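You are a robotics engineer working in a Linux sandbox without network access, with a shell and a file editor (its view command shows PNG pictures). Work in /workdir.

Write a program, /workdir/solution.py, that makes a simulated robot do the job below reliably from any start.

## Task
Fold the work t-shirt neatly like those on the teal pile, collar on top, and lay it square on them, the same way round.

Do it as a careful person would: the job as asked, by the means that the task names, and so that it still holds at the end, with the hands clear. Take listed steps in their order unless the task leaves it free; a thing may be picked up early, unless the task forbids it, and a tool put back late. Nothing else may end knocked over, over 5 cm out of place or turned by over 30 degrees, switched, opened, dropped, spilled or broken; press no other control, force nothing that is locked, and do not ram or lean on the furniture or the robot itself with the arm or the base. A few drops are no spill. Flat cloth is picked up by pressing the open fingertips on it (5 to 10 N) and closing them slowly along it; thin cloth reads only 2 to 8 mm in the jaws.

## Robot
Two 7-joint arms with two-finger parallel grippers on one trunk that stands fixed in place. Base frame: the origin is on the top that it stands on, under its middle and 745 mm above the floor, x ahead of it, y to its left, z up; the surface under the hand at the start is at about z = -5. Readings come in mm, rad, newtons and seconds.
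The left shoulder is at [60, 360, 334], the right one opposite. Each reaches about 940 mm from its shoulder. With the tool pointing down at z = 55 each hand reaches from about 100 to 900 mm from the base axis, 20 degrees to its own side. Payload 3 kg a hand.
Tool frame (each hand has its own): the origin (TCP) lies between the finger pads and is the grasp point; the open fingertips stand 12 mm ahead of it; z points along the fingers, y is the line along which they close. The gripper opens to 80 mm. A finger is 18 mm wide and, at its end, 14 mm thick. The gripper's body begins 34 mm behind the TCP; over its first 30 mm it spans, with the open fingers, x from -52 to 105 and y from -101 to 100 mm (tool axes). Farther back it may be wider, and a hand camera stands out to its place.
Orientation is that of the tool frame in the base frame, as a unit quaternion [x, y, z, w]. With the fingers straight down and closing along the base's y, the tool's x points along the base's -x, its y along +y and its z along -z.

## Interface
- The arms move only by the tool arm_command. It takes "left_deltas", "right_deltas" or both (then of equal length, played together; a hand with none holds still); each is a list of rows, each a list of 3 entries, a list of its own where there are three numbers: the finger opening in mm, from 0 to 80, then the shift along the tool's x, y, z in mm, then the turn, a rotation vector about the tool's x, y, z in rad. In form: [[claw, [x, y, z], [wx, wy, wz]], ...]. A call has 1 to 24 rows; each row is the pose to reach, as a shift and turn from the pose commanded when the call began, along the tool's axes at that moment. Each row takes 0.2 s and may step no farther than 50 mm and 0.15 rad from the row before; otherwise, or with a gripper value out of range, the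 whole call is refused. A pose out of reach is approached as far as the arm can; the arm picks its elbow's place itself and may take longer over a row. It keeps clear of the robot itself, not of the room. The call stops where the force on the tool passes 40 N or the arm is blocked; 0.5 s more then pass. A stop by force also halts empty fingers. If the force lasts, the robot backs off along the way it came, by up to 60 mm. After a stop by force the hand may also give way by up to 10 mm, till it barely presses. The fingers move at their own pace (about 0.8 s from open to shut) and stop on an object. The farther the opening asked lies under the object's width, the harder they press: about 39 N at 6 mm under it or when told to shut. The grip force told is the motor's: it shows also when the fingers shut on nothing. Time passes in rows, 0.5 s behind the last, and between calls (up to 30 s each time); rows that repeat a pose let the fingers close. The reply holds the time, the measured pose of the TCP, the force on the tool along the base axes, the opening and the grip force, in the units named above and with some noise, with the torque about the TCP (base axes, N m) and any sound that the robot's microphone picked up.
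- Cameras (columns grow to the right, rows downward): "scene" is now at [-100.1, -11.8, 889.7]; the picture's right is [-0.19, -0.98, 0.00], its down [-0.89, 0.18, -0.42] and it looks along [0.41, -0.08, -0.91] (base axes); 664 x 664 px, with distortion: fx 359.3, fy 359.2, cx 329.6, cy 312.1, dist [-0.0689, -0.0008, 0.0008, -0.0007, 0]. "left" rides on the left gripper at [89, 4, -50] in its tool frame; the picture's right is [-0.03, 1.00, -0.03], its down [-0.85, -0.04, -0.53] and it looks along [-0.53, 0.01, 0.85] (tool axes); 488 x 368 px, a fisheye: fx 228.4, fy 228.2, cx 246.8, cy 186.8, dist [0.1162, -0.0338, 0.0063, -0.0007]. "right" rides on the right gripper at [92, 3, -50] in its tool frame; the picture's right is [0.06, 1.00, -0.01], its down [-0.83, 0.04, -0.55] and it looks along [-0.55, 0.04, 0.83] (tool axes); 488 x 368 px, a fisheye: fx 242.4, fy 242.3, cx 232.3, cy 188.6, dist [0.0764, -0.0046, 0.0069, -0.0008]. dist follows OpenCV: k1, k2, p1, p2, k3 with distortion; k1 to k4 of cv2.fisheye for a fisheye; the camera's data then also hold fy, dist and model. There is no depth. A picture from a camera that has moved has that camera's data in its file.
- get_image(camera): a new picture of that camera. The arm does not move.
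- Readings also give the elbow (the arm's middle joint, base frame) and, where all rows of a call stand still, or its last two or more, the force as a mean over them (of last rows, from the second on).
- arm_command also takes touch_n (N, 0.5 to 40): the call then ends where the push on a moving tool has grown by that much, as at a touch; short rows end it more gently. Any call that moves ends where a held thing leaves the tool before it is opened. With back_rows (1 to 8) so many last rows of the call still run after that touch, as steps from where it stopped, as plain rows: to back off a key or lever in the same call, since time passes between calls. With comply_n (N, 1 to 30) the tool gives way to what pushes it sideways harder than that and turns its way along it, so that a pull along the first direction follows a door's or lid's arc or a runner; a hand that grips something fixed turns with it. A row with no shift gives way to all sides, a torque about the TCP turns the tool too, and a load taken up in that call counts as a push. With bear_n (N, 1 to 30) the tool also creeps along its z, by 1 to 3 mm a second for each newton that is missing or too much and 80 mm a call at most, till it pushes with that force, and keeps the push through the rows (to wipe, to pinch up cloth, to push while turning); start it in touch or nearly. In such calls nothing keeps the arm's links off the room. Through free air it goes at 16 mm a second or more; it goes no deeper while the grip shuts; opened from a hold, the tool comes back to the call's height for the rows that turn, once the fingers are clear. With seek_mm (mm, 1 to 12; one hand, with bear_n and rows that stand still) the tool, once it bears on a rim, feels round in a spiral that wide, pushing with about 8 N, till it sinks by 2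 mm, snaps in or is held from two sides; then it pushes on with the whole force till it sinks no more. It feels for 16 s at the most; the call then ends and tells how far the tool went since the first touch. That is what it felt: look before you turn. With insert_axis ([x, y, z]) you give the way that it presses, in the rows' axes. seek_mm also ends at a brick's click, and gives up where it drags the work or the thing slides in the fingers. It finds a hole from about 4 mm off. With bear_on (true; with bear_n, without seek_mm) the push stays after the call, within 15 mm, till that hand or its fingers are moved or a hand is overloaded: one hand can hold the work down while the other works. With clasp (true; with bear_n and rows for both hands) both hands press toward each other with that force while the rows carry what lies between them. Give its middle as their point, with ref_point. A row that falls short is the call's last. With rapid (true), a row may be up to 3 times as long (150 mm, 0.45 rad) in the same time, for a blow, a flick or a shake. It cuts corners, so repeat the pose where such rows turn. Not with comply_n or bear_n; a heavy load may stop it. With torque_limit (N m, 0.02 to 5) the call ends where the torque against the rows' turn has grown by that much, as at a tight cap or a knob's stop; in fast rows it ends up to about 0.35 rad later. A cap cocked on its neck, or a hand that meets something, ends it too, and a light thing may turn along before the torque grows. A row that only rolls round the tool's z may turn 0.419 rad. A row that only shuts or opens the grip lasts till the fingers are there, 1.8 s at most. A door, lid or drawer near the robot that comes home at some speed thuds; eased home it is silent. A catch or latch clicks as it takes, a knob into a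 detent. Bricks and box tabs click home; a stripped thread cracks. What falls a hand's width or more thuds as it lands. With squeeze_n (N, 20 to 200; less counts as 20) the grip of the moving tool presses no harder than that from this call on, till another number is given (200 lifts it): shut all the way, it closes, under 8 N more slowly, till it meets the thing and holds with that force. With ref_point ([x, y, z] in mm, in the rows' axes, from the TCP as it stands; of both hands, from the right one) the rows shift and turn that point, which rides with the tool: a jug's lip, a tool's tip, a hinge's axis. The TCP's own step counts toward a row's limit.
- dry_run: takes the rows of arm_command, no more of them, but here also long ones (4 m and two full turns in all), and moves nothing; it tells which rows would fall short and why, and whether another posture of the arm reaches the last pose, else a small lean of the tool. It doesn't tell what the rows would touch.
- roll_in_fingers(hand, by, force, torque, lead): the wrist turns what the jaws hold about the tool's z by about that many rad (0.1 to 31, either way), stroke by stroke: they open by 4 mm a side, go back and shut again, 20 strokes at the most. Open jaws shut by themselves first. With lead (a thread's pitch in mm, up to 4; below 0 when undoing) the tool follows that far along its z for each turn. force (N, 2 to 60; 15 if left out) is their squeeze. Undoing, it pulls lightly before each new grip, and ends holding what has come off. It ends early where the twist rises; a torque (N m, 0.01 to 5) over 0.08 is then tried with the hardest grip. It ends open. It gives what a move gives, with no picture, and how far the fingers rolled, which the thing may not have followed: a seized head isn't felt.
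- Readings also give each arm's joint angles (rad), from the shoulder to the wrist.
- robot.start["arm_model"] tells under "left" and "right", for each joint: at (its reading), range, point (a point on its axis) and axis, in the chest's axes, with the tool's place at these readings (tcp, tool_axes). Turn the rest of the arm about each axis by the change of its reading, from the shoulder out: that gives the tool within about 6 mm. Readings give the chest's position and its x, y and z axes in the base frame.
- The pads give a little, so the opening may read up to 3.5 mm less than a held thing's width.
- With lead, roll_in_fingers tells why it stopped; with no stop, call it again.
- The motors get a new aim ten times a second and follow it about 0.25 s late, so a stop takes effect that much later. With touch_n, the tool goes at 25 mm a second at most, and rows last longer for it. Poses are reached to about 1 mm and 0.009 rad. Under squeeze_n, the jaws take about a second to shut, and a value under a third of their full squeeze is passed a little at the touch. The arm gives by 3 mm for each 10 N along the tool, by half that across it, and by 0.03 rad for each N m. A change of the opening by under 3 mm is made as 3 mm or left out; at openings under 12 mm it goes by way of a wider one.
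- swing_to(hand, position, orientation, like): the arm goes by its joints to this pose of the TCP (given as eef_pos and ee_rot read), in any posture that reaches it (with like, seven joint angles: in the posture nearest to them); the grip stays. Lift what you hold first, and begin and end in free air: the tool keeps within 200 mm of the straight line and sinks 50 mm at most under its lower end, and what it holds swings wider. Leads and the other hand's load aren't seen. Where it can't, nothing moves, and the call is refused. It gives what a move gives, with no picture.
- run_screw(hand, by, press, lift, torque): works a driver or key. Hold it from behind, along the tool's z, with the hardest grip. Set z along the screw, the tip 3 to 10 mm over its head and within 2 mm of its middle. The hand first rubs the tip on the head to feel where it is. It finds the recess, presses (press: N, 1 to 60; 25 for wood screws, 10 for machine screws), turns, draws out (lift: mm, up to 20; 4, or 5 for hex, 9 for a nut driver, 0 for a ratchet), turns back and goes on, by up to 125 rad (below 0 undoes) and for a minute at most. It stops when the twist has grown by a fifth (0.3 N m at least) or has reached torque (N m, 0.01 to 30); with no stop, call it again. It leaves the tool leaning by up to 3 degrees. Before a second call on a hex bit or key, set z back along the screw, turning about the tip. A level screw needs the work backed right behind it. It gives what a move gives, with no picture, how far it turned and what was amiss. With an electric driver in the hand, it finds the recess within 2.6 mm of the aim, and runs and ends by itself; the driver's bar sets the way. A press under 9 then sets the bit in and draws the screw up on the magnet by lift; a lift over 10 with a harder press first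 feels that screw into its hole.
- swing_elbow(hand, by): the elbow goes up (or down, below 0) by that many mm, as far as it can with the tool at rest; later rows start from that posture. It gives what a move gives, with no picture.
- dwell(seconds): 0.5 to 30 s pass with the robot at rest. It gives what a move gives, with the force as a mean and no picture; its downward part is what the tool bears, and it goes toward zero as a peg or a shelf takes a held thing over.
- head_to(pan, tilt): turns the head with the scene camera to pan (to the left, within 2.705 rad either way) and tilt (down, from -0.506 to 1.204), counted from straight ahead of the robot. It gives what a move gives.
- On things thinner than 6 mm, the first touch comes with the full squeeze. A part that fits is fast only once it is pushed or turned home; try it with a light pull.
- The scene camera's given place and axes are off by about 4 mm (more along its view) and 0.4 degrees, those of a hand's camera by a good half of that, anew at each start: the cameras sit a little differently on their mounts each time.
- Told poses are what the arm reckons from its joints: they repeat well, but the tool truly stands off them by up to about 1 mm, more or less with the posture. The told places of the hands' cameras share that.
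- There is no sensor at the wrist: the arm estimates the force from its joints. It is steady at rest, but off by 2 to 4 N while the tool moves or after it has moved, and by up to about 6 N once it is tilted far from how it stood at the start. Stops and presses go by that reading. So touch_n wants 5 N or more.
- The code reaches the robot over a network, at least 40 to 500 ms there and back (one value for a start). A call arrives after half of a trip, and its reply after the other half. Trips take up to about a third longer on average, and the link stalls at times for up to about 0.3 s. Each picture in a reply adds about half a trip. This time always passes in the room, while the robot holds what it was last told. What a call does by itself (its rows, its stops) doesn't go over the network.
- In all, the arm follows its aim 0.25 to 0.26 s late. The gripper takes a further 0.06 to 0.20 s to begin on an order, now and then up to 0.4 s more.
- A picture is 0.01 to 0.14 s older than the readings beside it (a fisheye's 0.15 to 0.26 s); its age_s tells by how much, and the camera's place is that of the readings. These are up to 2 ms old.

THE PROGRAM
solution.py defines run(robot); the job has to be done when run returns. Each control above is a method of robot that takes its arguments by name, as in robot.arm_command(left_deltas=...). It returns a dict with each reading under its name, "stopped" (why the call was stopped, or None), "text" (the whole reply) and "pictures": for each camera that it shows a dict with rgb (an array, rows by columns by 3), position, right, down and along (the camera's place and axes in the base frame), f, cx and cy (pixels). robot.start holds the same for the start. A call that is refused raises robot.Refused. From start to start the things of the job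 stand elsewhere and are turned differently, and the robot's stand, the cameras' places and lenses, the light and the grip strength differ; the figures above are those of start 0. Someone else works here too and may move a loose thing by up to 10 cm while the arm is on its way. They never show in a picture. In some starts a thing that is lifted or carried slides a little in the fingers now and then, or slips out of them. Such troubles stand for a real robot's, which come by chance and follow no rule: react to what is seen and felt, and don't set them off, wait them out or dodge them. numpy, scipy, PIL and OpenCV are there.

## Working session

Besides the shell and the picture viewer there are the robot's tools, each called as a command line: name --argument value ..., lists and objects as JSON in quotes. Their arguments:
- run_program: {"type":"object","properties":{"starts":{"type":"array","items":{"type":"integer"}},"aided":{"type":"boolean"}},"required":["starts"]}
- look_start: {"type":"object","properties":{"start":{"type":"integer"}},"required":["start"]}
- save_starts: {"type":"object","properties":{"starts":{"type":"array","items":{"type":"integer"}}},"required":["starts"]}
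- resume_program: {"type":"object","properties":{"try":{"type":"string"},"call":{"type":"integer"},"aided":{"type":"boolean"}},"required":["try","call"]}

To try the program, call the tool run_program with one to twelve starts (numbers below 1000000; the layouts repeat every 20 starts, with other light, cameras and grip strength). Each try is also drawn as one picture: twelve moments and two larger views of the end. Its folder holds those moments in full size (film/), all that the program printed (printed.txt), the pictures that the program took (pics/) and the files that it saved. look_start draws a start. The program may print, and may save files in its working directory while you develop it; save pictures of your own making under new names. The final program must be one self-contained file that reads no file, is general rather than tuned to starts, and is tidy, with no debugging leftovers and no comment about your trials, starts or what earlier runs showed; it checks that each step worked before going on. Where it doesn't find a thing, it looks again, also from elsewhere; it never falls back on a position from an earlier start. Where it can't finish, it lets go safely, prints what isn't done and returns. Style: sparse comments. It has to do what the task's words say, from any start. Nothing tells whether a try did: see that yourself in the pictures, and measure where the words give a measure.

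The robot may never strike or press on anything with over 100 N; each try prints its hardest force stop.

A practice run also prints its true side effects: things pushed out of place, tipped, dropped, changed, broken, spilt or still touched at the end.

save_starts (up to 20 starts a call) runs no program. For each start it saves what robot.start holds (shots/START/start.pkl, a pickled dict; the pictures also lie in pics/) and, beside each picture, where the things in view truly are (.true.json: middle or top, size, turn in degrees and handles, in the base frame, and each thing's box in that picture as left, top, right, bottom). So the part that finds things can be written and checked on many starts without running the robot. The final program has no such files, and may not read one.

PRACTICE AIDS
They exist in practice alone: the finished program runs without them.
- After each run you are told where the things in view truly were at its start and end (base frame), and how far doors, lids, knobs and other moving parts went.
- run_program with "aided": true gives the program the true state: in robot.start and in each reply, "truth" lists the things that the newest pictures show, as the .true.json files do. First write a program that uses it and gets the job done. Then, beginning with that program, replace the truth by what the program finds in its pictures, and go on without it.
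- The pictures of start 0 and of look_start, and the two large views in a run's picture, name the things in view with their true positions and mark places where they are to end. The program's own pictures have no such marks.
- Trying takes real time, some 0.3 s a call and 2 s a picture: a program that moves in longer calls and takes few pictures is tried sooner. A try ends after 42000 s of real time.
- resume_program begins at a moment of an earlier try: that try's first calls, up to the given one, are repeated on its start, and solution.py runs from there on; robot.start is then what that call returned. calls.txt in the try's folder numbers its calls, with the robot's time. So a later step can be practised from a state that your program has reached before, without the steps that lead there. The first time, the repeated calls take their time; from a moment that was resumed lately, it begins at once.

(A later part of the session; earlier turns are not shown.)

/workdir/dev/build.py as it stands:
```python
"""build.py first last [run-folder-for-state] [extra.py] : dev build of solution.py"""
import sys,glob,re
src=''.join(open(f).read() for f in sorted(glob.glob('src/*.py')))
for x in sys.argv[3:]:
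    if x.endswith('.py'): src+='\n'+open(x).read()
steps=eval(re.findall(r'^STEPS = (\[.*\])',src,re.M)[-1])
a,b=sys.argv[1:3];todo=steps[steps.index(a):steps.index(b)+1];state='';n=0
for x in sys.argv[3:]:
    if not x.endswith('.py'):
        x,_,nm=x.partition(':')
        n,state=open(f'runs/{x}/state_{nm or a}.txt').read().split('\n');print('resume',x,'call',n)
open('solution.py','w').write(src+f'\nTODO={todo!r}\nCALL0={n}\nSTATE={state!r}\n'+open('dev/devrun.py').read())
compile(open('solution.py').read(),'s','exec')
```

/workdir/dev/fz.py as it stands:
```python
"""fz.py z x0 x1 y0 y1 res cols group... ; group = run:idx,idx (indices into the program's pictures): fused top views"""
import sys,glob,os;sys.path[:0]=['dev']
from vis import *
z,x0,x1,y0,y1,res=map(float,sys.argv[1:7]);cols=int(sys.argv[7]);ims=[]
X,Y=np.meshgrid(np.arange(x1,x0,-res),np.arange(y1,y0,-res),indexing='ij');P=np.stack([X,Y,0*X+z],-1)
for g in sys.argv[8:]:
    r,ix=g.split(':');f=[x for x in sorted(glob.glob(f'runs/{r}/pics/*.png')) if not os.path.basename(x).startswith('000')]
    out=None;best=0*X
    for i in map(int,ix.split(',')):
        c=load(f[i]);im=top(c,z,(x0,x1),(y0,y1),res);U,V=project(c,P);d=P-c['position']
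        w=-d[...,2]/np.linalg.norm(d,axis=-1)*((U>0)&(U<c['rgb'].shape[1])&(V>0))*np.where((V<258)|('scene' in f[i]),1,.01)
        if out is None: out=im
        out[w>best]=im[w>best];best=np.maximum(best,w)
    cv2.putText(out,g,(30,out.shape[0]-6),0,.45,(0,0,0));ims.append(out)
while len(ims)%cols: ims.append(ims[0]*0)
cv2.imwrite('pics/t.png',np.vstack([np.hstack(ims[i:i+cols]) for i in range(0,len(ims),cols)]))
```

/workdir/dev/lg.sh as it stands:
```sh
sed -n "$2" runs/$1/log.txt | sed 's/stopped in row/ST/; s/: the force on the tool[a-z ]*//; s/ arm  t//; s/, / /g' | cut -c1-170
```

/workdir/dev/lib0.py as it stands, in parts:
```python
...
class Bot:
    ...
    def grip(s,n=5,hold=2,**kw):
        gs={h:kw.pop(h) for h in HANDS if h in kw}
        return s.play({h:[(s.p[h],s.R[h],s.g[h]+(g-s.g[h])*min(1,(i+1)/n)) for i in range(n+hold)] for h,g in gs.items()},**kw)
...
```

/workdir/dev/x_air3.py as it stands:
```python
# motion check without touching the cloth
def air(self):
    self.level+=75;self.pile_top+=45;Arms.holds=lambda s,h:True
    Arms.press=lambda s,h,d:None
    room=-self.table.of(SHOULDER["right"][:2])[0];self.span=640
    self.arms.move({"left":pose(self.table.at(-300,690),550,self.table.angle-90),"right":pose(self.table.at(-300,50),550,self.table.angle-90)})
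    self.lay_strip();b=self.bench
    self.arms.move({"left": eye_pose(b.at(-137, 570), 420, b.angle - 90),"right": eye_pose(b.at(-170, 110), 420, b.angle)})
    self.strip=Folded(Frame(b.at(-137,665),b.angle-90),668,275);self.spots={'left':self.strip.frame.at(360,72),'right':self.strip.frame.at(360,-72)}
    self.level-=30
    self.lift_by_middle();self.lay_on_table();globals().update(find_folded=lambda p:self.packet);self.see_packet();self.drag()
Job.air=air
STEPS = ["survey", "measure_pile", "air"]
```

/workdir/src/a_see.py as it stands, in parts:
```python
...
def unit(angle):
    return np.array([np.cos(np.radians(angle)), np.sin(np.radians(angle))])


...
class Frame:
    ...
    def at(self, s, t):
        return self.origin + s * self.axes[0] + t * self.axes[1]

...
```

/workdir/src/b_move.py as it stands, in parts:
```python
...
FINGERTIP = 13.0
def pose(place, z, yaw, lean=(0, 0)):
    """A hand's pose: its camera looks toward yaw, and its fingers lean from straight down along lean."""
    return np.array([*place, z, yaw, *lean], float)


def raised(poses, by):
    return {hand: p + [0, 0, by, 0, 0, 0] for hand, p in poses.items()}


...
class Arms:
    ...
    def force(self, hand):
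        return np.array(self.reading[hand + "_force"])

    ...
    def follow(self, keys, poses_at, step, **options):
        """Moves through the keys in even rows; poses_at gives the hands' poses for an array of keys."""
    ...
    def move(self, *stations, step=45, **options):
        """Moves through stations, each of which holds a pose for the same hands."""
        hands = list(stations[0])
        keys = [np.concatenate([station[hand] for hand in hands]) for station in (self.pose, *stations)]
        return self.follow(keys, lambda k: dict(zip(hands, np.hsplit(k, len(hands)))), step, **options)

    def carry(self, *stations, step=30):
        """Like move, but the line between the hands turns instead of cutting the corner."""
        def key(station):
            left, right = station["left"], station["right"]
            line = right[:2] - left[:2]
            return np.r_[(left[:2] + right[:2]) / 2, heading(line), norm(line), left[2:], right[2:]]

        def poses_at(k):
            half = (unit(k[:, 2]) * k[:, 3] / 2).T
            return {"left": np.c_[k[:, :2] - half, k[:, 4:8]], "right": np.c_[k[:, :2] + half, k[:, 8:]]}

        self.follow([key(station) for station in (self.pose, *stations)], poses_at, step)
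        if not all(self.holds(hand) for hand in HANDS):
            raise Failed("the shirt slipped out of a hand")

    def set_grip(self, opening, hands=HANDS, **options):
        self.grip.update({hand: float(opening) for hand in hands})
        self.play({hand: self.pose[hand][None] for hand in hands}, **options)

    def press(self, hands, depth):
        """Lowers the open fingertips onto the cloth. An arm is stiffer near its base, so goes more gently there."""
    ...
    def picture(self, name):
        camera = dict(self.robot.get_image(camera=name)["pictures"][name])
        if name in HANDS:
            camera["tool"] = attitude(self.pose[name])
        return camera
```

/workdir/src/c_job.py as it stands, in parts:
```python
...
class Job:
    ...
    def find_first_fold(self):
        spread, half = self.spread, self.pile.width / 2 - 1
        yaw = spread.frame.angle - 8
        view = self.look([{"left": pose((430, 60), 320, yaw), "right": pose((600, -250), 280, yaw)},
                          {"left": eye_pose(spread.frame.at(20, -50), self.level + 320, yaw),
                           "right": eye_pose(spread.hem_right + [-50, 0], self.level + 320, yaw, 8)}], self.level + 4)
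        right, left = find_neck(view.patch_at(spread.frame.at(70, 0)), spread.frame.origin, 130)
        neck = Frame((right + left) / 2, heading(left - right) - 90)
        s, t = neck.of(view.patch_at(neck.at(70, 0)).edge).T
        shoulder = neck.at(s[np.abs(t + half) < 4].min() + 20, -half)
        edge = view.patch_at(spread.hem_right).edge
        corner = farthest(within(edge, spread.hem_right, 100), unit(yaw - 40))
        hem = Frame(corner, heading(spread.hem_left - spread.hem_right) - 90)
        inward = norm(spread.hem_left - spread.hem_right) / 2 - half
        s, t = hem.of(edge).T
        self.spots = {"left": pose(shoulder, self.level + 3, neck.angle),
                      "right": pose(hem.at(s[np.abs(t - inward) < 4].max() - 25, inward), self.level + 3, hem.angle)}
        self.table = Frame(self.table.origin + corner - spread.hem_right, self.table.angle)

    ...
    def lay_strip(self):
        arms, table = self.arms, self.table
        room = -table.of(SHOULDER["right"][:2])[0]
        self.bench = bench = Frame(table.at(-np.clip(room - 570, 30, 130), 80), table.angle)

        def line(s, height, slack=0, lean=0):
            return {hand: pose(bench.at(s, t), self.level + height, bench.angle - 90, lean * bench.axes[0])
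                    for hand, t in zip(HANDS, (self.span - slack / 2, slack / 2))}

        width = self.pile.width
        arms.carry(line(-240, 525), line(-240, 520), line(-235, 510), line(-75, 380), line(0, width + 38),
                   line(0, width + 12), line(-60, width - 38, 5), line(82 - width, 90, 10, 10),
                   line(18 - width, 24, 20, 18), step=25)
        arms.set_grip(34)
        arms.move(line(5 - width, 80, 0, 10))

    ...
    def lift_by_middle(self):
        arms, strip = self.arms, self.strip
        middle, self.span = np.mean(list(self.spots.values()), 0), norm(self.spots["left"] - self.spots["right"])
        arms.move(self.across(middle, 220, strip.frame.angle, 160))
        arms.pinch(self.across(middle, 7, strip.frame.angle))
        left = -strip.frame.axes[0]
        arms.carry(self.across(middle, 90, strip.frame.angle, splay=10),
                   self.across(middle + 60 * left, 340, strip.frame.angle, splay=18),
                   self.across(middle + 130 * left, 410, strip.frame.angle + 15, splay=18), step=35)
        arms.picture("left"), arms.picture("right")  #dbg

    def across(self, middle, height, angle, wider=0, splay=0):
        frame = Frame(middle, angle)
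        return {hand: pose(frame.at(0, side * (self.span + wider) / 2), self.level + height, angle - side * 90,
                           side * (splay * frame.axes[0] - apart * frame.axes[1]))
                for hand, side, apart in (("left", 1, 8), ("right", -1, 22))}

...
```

run_program --starts '[4,2]' --aided true

```text
start 4: the program ran to its end; ended at 36 s after 15 calls; force stops 0; side effects: none; picture: runs/020_start4/film.png
truly, at the start (base frame, mm): work t-shirt middle [389.0, -60.0, 1.0], its own corners (two of the hem, then the upper outer ends) [[634.0, -272.0, -8.0], [683.0, 188.0, 4.0], [286.0, 260.0, 4.0], [241.0, -408.0, -2.0]], the middle of its top edge [156.0, -71.0, -8.0], 72% lying open
truly, at the end (base frame, mm): work t-shirt middle [389.0, -60.0, 1.0], its own corners (two of the hem, then the upper outer ends) [[634.0, -272.0, -8.0], [683.0, 188.0, 4.0], [286.0, 260.0, 4.0], [241.0, -408.0, -2.0]], the middle of its top edge [156.0, -71.0, -8.0], 72% lying open
PILE 29.0 [458. 512.] -4.3 348 270
PINCH [(0.0, 20, 0), (0.0, 20, -3)]   NOTE 15 left : row 13 (row 13: the arm would meet the other arm; short by 21.0 mm and 0.017 rad)
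  NOTE 15 right : row 13 (row 13: the arm would meet the other arm; short by 24.0 mm and 0.017 rad)
  NOTE 15 stopped in row 13 (left hand): the arm was blocked (arm near the other arm); the commanded pose is now the measured one
AT [[577.0, -132.0, 385.0, -189.0, -11.0, -17.0], [462.0, -54.0, 386.0, -9.0, 24.0, 14.0]]
EXC air stopped in row 13 (left hand): the arm was blocked (arm near the other arm); the commanded pose is now the measured one
END 15 35.6 wall 24

start 2: the program ran to its end; ended at 34 s after 15 calls; force stops 0; side effects: none; picture: runs/020_start2/film.png
truly, at the start (base frame, mm): work t-shirt middle [386.0, -30.0, 4.0], its own corners (two of the hem, then the upper outer ends) [[627.0, -246.0, -4.0], [683.0, 213.0, 7.0], [287.0, 292.0, 8.0], [232.0, -376.0, 1.0]], the middle of its top edge [153.0, -37.0, -4.0], 72% lying open; folded work t-shirt middle [478.0, 484.0, 23.0], turned 72.0 degrees; folded work t-shirt middle [477.0, 496.0, 3.0], turned 69.0 degrees
truly, at the end (base frame, mm): work t-shirt middle [386.0, -30.0, 4.0], its own corners (two of the hem, then the upper outer ends) [[627.0, -246.0, -4.0], [683.0, 213.0, 7.0], [287.0, 292.0, 8.0], [232.0, -376.0, 1.0]], the middle of its top edge [153.0, -37.0, -4.0], 72% lying open
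PILE 25.0 [481. 485.] -18.5 348 271
PINCH [(0.0, 25, 3), (0.0, 24, 1)]   NOTE 15 left : row 13 (row 13: the arm would meet the other arm; short by 21.0 mm and 0.017 rad)
  NOTE 15 right : row 13 (row 13: the arm would meet the other arm; short by 24.0 mm and 0.017 rad)
  NOTE 15 stopped in row 13 (left hand): the arm was blocked (arm near the other arm); the commanded pose is now the measured one
AT [[550.0, -138.0, 386.0, -190.0, -11.0, -16.0], [440.0, -49.0, 386.0, -10.0, 24.0, 14.0]]
EXC air stopped in row 13 (left hand): the arm was blocked (arm near the other arm); the commanded pose is now the measured one
END 15 34.2 wall 23
```

```bash
cd /workdir && python - <<'E'
s=open('src/b_move.py').read()
s=s.replace("""        self.follow([key(station) for station in (self.pose, *stations)], poses_at, step)
""","""        keys = np.array([key(station) for station in (self.pose, *stations)])
        keys[:, 2] = np.unwrap(keys[:, 2], period=360)
        self.follow(keys, poses_at, step)
""")
open('src/b_move.py','w').write(s)
s=open('src/c_job.py').read()
a=s.index("        left = -strip.frame.axes[0]");b=s.index('        arms.picture("left"), arms.picture("right")  #dbg',a)
s=s[:a]+"        arms.carry(self.across(middle, 400, strip.frame.angle, splay=5), step=35)\n"+s[b:]
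open('src/c_job.py','w').write(s)
E
python dev/build.py survey air dev/x_table.py dev/x_air3.py
```

```text
(no output)
```

run_program --starts '[4,2]' --aided true

```text
start 4: the program ran to its end; ended at 71 s after 38 calls; force stops 0; side effects: none; picture: runs/021_start4/film.png
truly, at the start (base frame, mm): work t-shirt middle [389.0, -60.0, 1.0], its own corners (two of the hem, then the upper outer ends) [[634.0, -272.0, -8.0], [683.0, 188.0, 4.0], [286.0, 260.0, 4.0], [241.0, -408.0, -2.0]], the middle of its top edge [156.0, -71.0, -8.0], 72% lying open
truly, at the end (base frame, mm): work t-shirt middle [389.0, -60.0, 1.0], its own corners (two of the hem, then the upper outer ends) [[634.0, -272.0, -8.0], [683.0, 188.0, 4.0], [286.0, 260.0, 4.0], [241.0, -408.0, -2.0]], the middle of its top edge [156.0, -71.0, -8.0], 72% lying open
PILE 28.0 [458. 513.] -4.2 349 271
PINCH [(0.0, 20, 0), (0.0, 20, -3)] PACKET [0. 0.] 0.0 361 271
PINCH [(0.0, 21, -1)] END 38 70.9 wall 50

start 2: the program ran to its end; ended at 70 s after 38 calls; force stops 0; side effects: none; picture: runs/021_start2/film.png
truly, at the start (base frame, mm): work t-shirt middle [386.0, -30.0, 4.0], its own corners (two of the hem, then the upper outer ends) [[627.0, -246.0, -4.0], [683.0, 213.0, 7.0], [287.0, 292.0, 8.0], [232.0, -376.0, 1.0]], the middle of its top edge [153.0, -37.0, -4.0], 72% lying open; folded work t-shirt middle [478.0, 484.0, 23.0], turned 72.0 degrees; folded work t-shirt middle [477.0, 496.0, 3.0], turned 69.0 degrees
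truly, at the end (base frame, mm): work t-shirt middle [386.0, -30.0, 4.0], its own corners (two of the hem, then the upper outer ends) [[627.0, -246.0, -4.0], [683.0, 213.0, 7.0], [287.0, 292.0, 8.0], [232.0, -376.0, 1.0]], the middle of its top edge [153.0, -37.0, -4.0], 72% lying open
PILE 25.0 [481. 485.] -18.5 348 271
PINCH [(0.0, 24, 3), (0.0, 24, 0)] PACKET [0. 0.] 0.0 360 271
PINCH [(0.0, 23, 3)] END 38 69.6 wall 49
```

```bash
cd /workdir && python dev/build.py survey drag dev/x_table.py
```

```text
(no output)
```

run_program --starts '[3,5,8,12,11,6]' --aided true

```text
start 3: the program ran to its end; ended at 117 s after 57 calls; force stops 0; side effects: none; picture: runs/022_start3/film.png
truly, at the start (base frame, mm): work t-shirt middle [409.0, -31.0, 4.0], its own corners (two of the hem, then the upper outer ends) [[659.0, -236.0, -4.0], [696.0, 225.0, 7.0], [297.0, 287.0, 8.0], [270.0, -382.0, 1.0]], the middle of its top edge [177.0, -48.0, -4.0], 72% lying open; folded work t-shirt middle [537.0, 483.0, 24.0], turned 85.0 degrees; folded work t-shirt middle [532.0, 491.0, 3.0], turned 83.0 degrees
truly, at the end (base frame, mm): work t-shirt middle [545.0, 474.0, 48.0], its own corners (two of the hem, then the upper outer ends) [[433.0, 342.0, 7.0], [436.0, 555.0, 49.0], [494.0, 525.0, 38.0], [398.0, 324.0, -5.0]], the middle of its top edge [406.0, 518.0, 40.0], 25% lying open; folded work t-shirt middle [537.0, 483.0, 24.0], turned 85.0 degrees; folded work t-shirt middle [532.0, 491.0, 3.0], turned 83.0 degrees
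PILE 28.0 [533. 482.] -5.4 349 272
PINCH [(3.8, 30, 4), (4.4, 8, 5)] 603 1.9;615 2.5;627 3.0;639 5.5;STRIP [-136.  671.] -89.4 683 [(-137, 133), (-135, 135), (-136, 132), (-136, 134)] neck [[0.0, -72.0], [0.0, 80.0]]
PINCH [(7.4, 17, 3), (4.9, 9, 7)] PACKET [ 26. -59.] 13.4 345 316
PINCH [(11.0, 30, 8)] END 57 116.2 wall 1158

start 5: the program ran to its end; ended at 102 s after 57 calls; force stops 0; side effects: none; picture: runs/022_start5/film.png
truly, at the start (base frame, mm): work t-shirt middle [425.0, -44.0, 9.0], its own corners (two of the hem, then the upper outer ends) [[667.0, -260.0, 1.0], [722.0, 200.0, 12.0], [326.0, 277.0, 13.0], [272.0, -390.0, 5.0]], the middle of its top edge [192.0, -52.0, 1.0], 72% lying open; folded work t-shirt middle [520.0, 510.0, 28.0], turned 90.0 degrees; folded work t-shirt middle [515.0, 509.0, 8.0], turned 88.0 degrees
truly, at the end (base frame, mm): work t-shirt middle [522.0, 488.0, 44.0], its own corners (two of the hem, then the upper outer ends) [[391.0, 404.0, 9.0], [407.0, 527.0, 51.0], [484.0, 494.0, 50.0], [458.0, 498.0, 52.0]], the middle of its top edge [380.0, 483.0, 44.0], 23% lying open; folded work t-shirt middle [515.0, 599.0, 28.0], turned 92.0 degrees; folded work t-shirt middle [513.0, 560.0, 8.0], turned 88.0 degrees
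PILE 37.0 [520. 511.] -0.2 347 271
PINCH [(3.6, 37, 4), (3.4, 33, 6)] 606 2.5;618 2.9;630 3.7;642 4.9;STRIP [-137.  668.] -88.8 676 [(-138, 130), (-134, 134), (-135, 136), (-139, 143)] neck [[-1.0, -73.0], [2.0, 81.0]]
PINCH [(6.3, 32, 5), (5.5, 34, 7)] PACKET [15. 19.] -4.7 350 270
PINCH [(5.2, 35, 9)] END 57 101.8 wall 1039

start 8: the program ran to its end; ended at 125 s after 56 calls; force stops 0; side effects: none; picture: runs/022_start8/film.png
truly, at the start (base frame, mm): work t-shirt middle [375.0, -32.0, 2.0], its own corners (two of the hem, then the upper outer ends) [[650.0, -204.0, -6.0], [628.0, 258.0, 5.0], [224.0, 269.0, 6.0], [282.0, -398.0, -1.0]], the middle of its top edge [147.0, -78.0, -6.0], 72% lying open; folded work t-shirt middle [552.0, 496.0, 21.0], turned 85.0 degrees; folded work t-shirt middle [546.0, 503.0, 1.0], turned 82.0 degrees
truly, at the end (base frame, mm): work t-shirt middle [572.0, 489.0, 25.0], its own corners (two of the hem, then the upper outer ends) [[442.0, 444.0, -1.0], [453.0, 525.0, 52.0], [515.0, 511.0, 4.0], [497.0, 516.0, 47.0]], the middle of its top edge [423.0, 526.0, 30.0], 20% lying open
PILE 24.0 [552. 497.] -5.4 348 272
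PINCH [(3.8, 22, 3), (7.3, 4, 5)] 597 1.7;609 2.6;621 4.4;STRIP [-129.  660.] -90.4 675 [(-141, 127), (-133, 132), (-135, 135), (-141, 144)] neck [[-1.0, -79.0], [1.0, 77.0]]
PINCH [(7.9, 17, 4), (5.9, 16, 6)] PACKET [  2. -15.] 3.1 363 277
PINCH [(10.9, 22, 7)] END 56 123.5 wall 1203

start 12: the program ran to its end; ended at 106 s after 58 calls; force stops 0; side effects: none; picture: runs/022_start12/film.png
truly, at the start (base frame, mm): work t-shirt middle [378.0, 4.0, 1.0], its own corners (two of the hem, then the upper outer ends) [[642.0, -183.0, -7.0], [647.0, 279.0, 4.0], [244.0, 313.0, 5.0], [264.0, -356.0, -2.0]], the middle of its top edge [148.0, -29.0, -7.0], 72% lying open; folded work t-shirt middle [525.0, 533.0, 21.0], turned 79.0 degrees; folded work t-shirt middle [523.0, 548.0, 0.0], turned 77.0 degrees
truly, at the end (base frame, mm): work t-shirt middle [494.0, 449.0, 34.0], its own corners (two of the hem, then the upper outer ends) [[450.0, 184.0, -2.0], [393.0, 392.0, 5.0], [468.0, 519.0, 31.0], [378.0, 246.0, -2.0]], the middle of its top edge [359.0, 577.0, 32.0], 32% lying open; folded work t-shirt middle [526.0, 538.0, 21.0], turned 80.0 degrees; folded work t-shirt middle [523.0, 551.0, 0.0], turned 77.0 degrees
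PILE 28.0 [526. 534.] -11.0 346 270
PINCH [(3.9, 27, 6), (3.6, 28, 5)] 605 0.4;617 0.1;629 0.8;641 2.2;653 6.2;STRIP [-137.  675.] -88.8 675 [(-138, 128), (-137, 136), (-138, 142), (-141, 140)] neck [[-2.0, -74.0], [3.0, 75.0]]
PINCH [(4.2, 28, 6), (3.6, 27, 7)] PACKET [17. -3.] -0.1 346 325
PINCH [(3.6, 28, 9)] END 58 106.2 wall 1129

start 11: the program ran to its end; ended at 125 s after 57 calls; force stops 0; side effects: none; picture: runs/022_start11/film.png
truly, at the start (base frame, mm): work t-shirt middle [353.0, 11.0, 7.0], its own corners (two of the hem, then the upper outer ends) [[615.0, -180.0, -1.0], [625.0, 283.0, 10.0], [223.0, 321.0, 11.0], [235.0, -348.0, 4.0]], the middle of its top edge [122.0, -20.0, -1.0], 72% lying open; folded work t-shirt middle [459.0, 531.0, 26.0], turned 85.0 degrees; folded work t-shirt middle [454.0, 540.0, 6.0], turned 83.0 degrees
truly, at the end (base frame, mm): work t-shirt middle [464.0, 461.0, 43.0], its own corners (two of the hem, then the upper outer ends) [[338.0, 265.0, 11.0], [364.0, 564.0, 88.0], [433.0, 497.0, 44.0], [396.0, 381.0, 23.0]], the middle of its top edge [314.0, 548.0, 65.0], 28% lying open; folded work t-shirt middle [459.0, 532.0, 26.0], turned 86.0 degrees; folded work t-shirt middle [454.0, 540.0, 6.0], turned 83.0 degrees
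PILE 29.0 [460. 533.] -5.1 351 272
PINCH [(3.8, 37, 6), (3.6, 35, 6)] 606 1.9;618 2.2;630 2.8;642 4.5;STRIP [-131.  667.] -90.4 675 [(-140, 124), (-136, 136), (-138, 139), (-139, 142)] neck [[-2.0, -77.0], [2.0, 74.0]]
PINCH [(6.8, 32, 6), (4.8, 33, 6)] PACKET [ 5. -4.] 0.4 363 293
PINCH [(7.0, 31, 5)] END 57 123.2 wall 1263

start 6: the program ran to its end; ended at 12 s after 9 calls; force stops 0; side effects: none; picture: runs/022_start6/film.png
truly, at the start (base frame, mm): work t-shirt middle [380.0, -57.0, 8.0], its own corners (two of the hem, then the upper outer ends) [[639.0, -251.0, -1.0], [656.0, 211.0, 11.0], [254.0, 256.0, 11.0], [256.0, -414.0, 4.0]], the middle of its top edge [149.0, -84.0, -1.0], 72% lying open; folded work t-shirt middle [545.0, 485.0, 27.0], turned 73.0 degrees; folded work t-shirt middle [544.0, 499.0, 6.0], turned 70.0 degrees
truly, at the end (base frame, mm): work t-shirt middle [380.0, -57.0, 8.0], its own corners (two of the hem, then the upper outer ends) [[639.0, -251.0, -1.0], [656.0, 211.0, 11.0], [254.0, 256.0, 11.0], [256.0, -414.0, 4.0]], the middle of its top edge [149.0, -84.0, -1.0], 72% lying open
PILE 27.0 [545. 485.] -17.0 350 272
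  NOTE 9 left : row 5 (row 5: the arm would meet the robot's body; short by 11.0 mm and 0.017 rad)
AT [[178.0, -220.0, 82.0, -4.0, -1.0, 0.0], [611.0, -158.0, 74.0, -2.0, -0.0, -0.0]]
EXC lift_by_first_fold an arm cannot reach its place
END 9 12.0 wall 11
```

```bash
cd /workdir && ls runs/022_start3/pics | grep png | tr '\n' ' '; python dev/fz.py 8 250 750 -450 380 2 3 022_start3:5,6 022_start5:5,6 022_start8:5,6 022_start12:5,6 022_start11:5,6 && cp pics/t.png pics/a.png && python dev/fz.py 12 200 780 -130 380 1.7 5 022_start3:10 022_start5:10 022_start8:10 022_start12:10 022_start11:10 && cp pics/t.png pics/b.png && python dev/fz.py 45 220 800 230 780 1.8 5 022_start3:13 022_start5:13 022_start8:13 022_start12:13 022_start11:13 && python -c "
import cv2,numpy as np
a=[cv2.imread(f'pics/{n}.png') for n in 'abt'];w=max(x.shape[1] for x in a)
cv2.imwrite('pics/t.png',np.vstack([np.pad(x,((0,0),(0,w-x.shape[1]),(0,0))) for x in a]))"
```

```text
000_left.png 000_right.png 000_scene.png 001_scene.png 003_left.png 005_left.png 008_left.png 009_right.png 031_left.png 032_right.png 043_left.png 044_right.png 047_scene.png 055_right.png 065_right.png 071_left.png 074_left.png 075_right.png 
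```

View /workdir/pics/t.png

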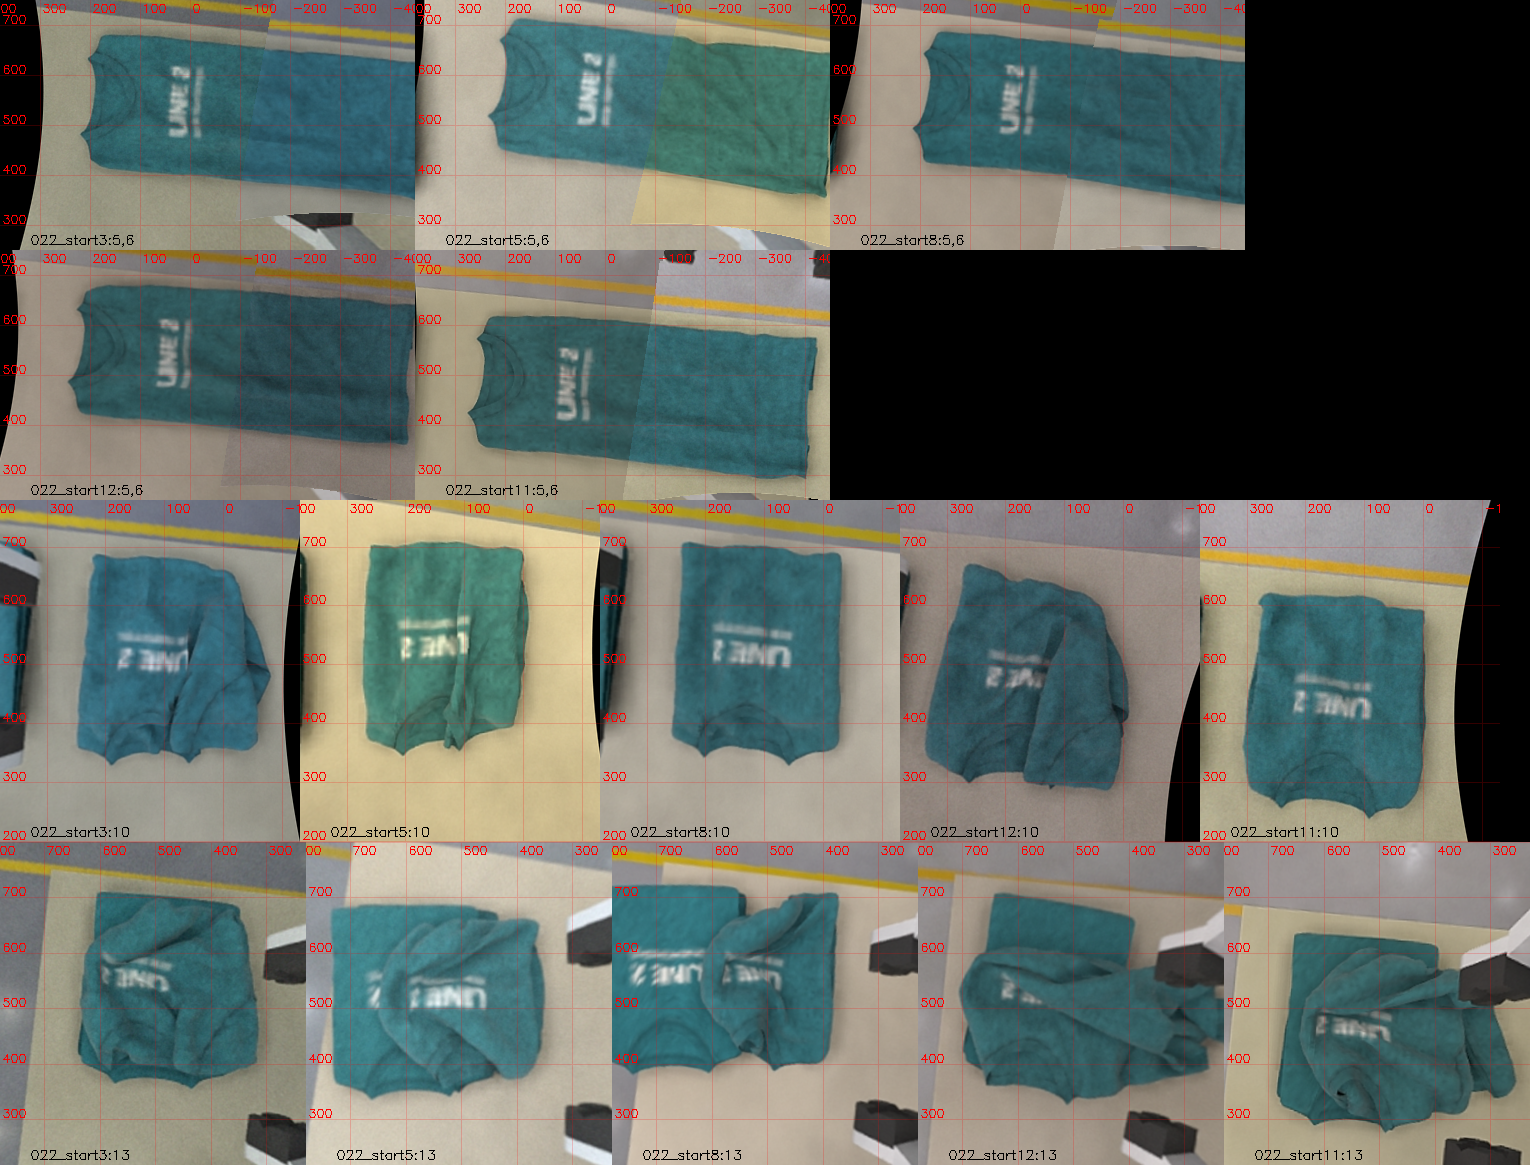

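```bash
cd /workdir && python - <<'E'
import cv2,glob,numpy as np,os
rows=[[],[],[]]
for s in (3,5,8,12,11):
    f=[x for x in sorted(glob.glob(f'runs/022_start{s}/pics/*.png')) if not os.path.basename(x).startswith('000')]
    rows[0].append(cv2.resize(cv2.imread(f[7])[100:,90:400],(300,260)))
    rows[1].append(cv2.resize(cv2.imread(f[8])[100:,90:400],(300,260)))
    rows[2].append(cv2.resize(cv2.imread(f[9])[100:460,20:380],(300,300)))
    print(s,sorted(os.listdir(f'runs/022_start{s}/film')),[l.strip() for l in open(f'runs/022_start{s}/log.txt') if l.startswith(('[lift_by_m','[lay_on','[see'))])
cv2.imwrite('pics/t.png',np.vstack([np.hstack(r) for r in rows]))
E
sh dev/lg.sh 022_start3 '30,50p'
```

```text
3 ['00_0s.png', '01_9s.png', '02_23s.png', '03_39s.png', '04_51s.png', '05_62s.png', '06_68s.png', '07_76s.png', '08_89s.png', '09_99s.png', '10_110s.png', '11_117s.png'] ['[lift_by_middle @25 t51]', '[lay_on_table @34 t71]', '[see_packet @39 t86]']
5 ['00_0s.png', '01_9s.png', '02_14s.png', '03_33s.png', '04_46s.png', '05_52s.png', '06_65s.png', '07_65s.png', '08_78s.png', '09_88s.png', '10_95s.png', '11_102s.png'] ['[lift_by_middle @25 t46]', '[lay_on_table @34 t61]', '[see_packet @39 t75]']
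8 ['00_0s.png', '01_5s.png', '02_17s.png', '03_32s.png', '04_47s.png', '05_60s.png', '06_74s.png', '07_80s.png', '08_93s.png', '09_105s.png', '10_117s.png', '11_125s.png'] ['[lift_by_middle @24 t54]', '[lay_on_table @33 t74]', '[see_packet @38 t90]']
12 ['00_0s.png', '01_8s.png', '02_15s.png', '03_31s.png', '04_41s.png', '05_54s.png', '06_61s.png', '07_69s.png', '08_81s.png', '09_92s.png', '10_99s.png', '11_106s.png'] ['[lift_by_middle @26 t47]', '[lay_on_table @35 t64]', '[see_packet @40 t78]']
11 ['00_0s.png', '01_5s.png', '02_17s.png', '03_29s.png', '04_41s.png', '05_58s.png', '06_69s.png', '07_78s.png', '08_90s.png', '09_102s.png', '10_117s.png', '11_125s.png'] ['[lift_by_middle @25 t52]', '[lay_on_table @34 t72]', '[see_packet @39 t86]']
24 pic left
25 pic right
[lift_by_middle @25 t51]
26 56.0  | l [668.4 -162.3 213.8] F[1.6 -0.3 0.3] o47.8 g0.0 | r [371.8 -134.6 213.2] F[0.0 -0.7 0.7] o48.2 g0.1
27 58.2  | l [588.3 -154.6 18.4] F[-0.8 -1.2 -0.4] o47.8 g0.0 | r [451.8 -141.5 18.2] F[-0.6 -0.3 0.8] o48.2 g0.1
28 60.0 ST 5 (left hand)| l [588.8 -154.6 11.4] F[-0.8 -0.7 2.7] o47.8 g0.0 | r [451.7 -141.5 18.4] F[-0.6 -0.4 0.8] o48.2 g0.0
29 61.6 ST 4 (right hand)| l [588.7 -154.5 11.8] F[-0.5 -0.3 1.7] o47.8 g0.0 | r [452.0 -141.7 13.6] F[-0.2 -0.2 3.2] o48.2 g0.1
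30 62.5  | l [589.0 -154.9 10.9] F[-1.7 0.4 4.0] o47.8 g0.1 | r [452.1 -141.7 12.8] F[-0.8 0.4 7.5] o48.2 g0.1
31 68.2  | l [589.2 -154.9 11.1] F[-0.1 0.6 3.3] o7.4 g16.7 | r [452.1 -142.2 12.8] F[-0.2 -0.4 7.3] o4.9 g9.2
32 71.4  | l [588.4 -154.3 393.2] F[0.6 -2.1 -0.3] o7.4 g16.7 | r [451.2 -142.4 393.4] F[-1.7 -2.1 -0.5] o4.6 g8.1
33 pic left
34 pic right
[lay_on_table @34 t71]
35 75.8  | l [323.3 187.4 394.6] F[1.1 -1.0 -1.1] o6.6 g14.8 | r [309.0 49.2 393.5] F[-0.1 -0.9 -0.1] o4.3 g7.4
36 pic scene
37 83.2  | l [663.3 154.5 28.1] F[0.7 -1.2 1.7] o6.6 g14.3 | r [649.6 19.3 27.4] F[-3.4 -0.6 0.6] o4.4 g7.4
38 84.5  | l [663.3 154.5 28.2] F[0.5 -1.0 1.5] o39.6 g0.0 | r [649.5 18.3 27.5] F[-2.2 -0.5 0.8] o40.4 g0.0
39 85.6  | l [663.7 154.6 108.7] F[0.8 -0.2 0.4] o39.6 g0.0 | r [649.4 18.5 108.1] F[-1.4 0.4 -1.5] o40.4 g0.0
[see_packet @39 t86]
40 88.8  | l [449.8 560.4 299.9] F[2.1 -0.6 0.5] o39.6 g0.1 | r [519.1 -50.2 299.7] F[-0.9 -0.3 -1.0] o40.4 g0.0
41 90.7  | l [450.3 560.1 299.9] F[2.0 -1.6 -0.1] o39.6 g0.1 | r [496.1 114.4 350.4] F[-0.7 -1.0 -0.7] o40.4 g0.0
```

View /workdir/pics/t.png

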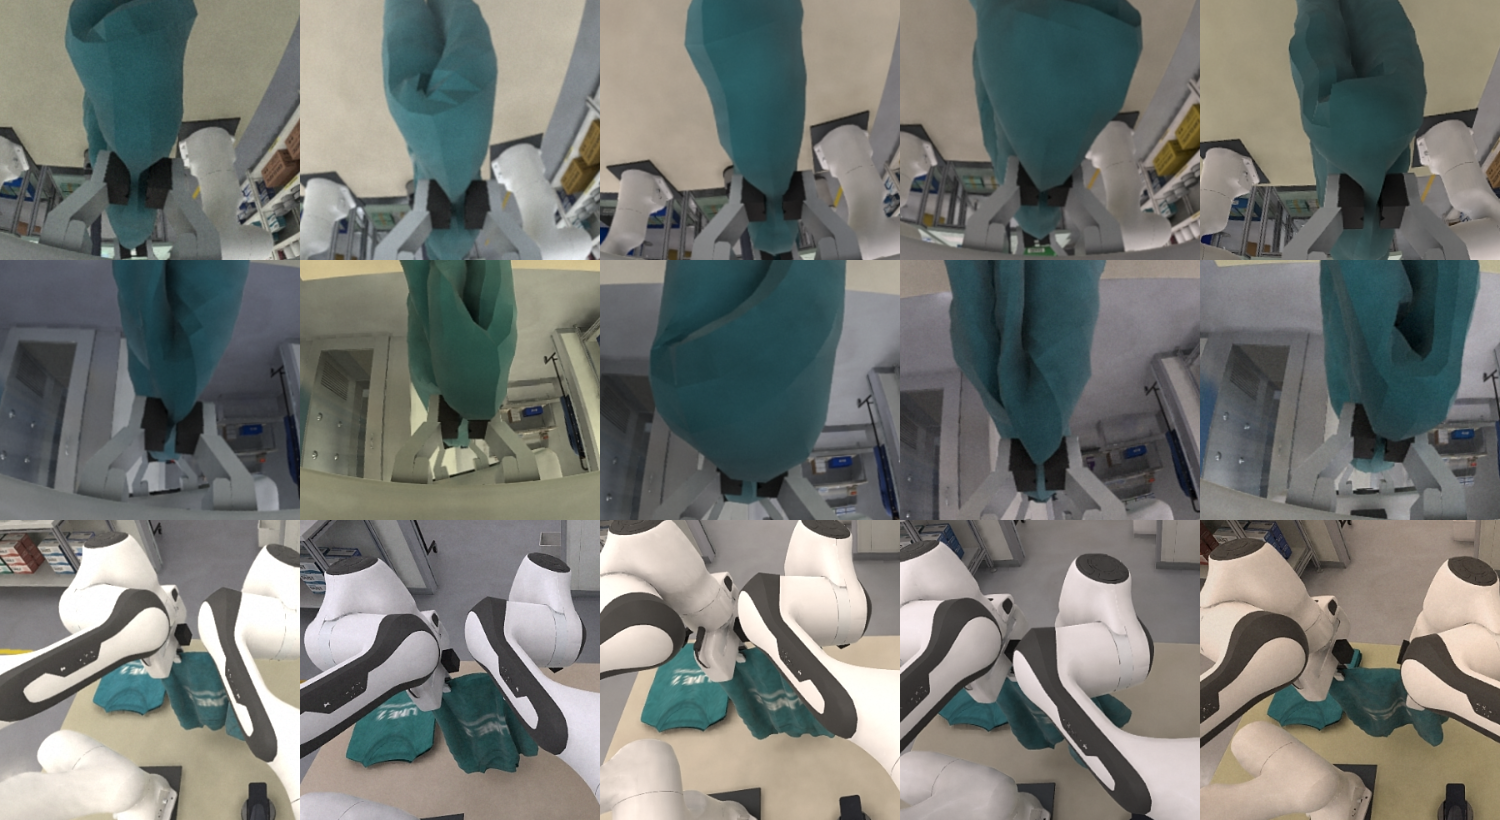

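```bash
cd /workdir && python - <<'E'
s=open('src/c_job.py').read()
s=s.replace("""        self.spots = {"left": pose(shoulder, self.level + 3, neck.angle),
""","""        off_mast = np.clip((225 - shoulder[0]) / 3.6, 0, 16)
        self.spots = {"left": pose(shoulder, self.level + 3, neck.angle, -off_mast * neck.axes[0]),
""")
s=s.replace("30, 130), 80), table.angle)","30, 130), 40), table.angle)")
open('src/c_job.py','w').write(s)
E
cat > dev/x_pinch2.py <<'E'
def tests(self):
    arms,f=self.arms,self.strip.frame;n=[0,1,2,4,6,7,9,10,13,14,15,19].index(V)
    deep,slow=n%2,(n//2)%2;C=[(48,0),(64,15),(80,0),(48,15),(64,0),(80,15)]
    print('\nGROUP deep',deep,'slow',slow,end=': ')
    arms.move({'left':pose((500,400),300,0)})
    H=['right']
    for k,(s,t) in enumerate([(360,72),(600,72),(480,72),(420,-72),(540,-72),(350,-72)]):
        op,lean=C[(k+n//4*2+n)%6];yaw=f.angle+90
        p={'right':pose(f.at(s,t),self.level+7,yaw,lean*unit(yaw))};arms.grip['right']=float(op)
        arms.move(raised(p,60),raised(p,FINGERTIP+17),raised(p,FINGERTIP+5))
        arms.press(H,22)
        if deep: arms.move({'right':raised(arms.pose,-1.5)['right']})
        F=arms.force('right')[2];z=arms.pose['right'].copy()
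        if slow:
            arms.reading=arms.robot.arm_command(right_deltas=[[float(o),[0,0,0],[0,0,0]] for o in np.arange(op-8,11,-8)],squeeze_n=200)
            arms.set_grip(0,H,squeeze_n=200)
        else: arms.set_grip(0,H,squeeze_n=30)
        arms.move({'right':z+[0,0,25,0,0,0]},step=10,squeeze_n=200)
        print(f"{op}/{lean} F{F:.0f} ={arms.reading['right_opening']}@{arms.reading['right_gripper_force']:.0f}",end='; ')
        arms.move({'right':z+[0,0,8,0,0,0]},{'right':z+[0,0,3,0,0,0]},step=9);arms.set_grip(op,H);arms.move({'right':z+[0,0,50,0,0,0]})
Job.tests=tests
STEPS = ["survey", "measure_pile", "find_first_fold", "lift_by_first_fold", "lay_strip", "find_strip", "tests"]
E
python dev/build.py survey tests dev/x_pinch2.py
```

```text
(no output)
```

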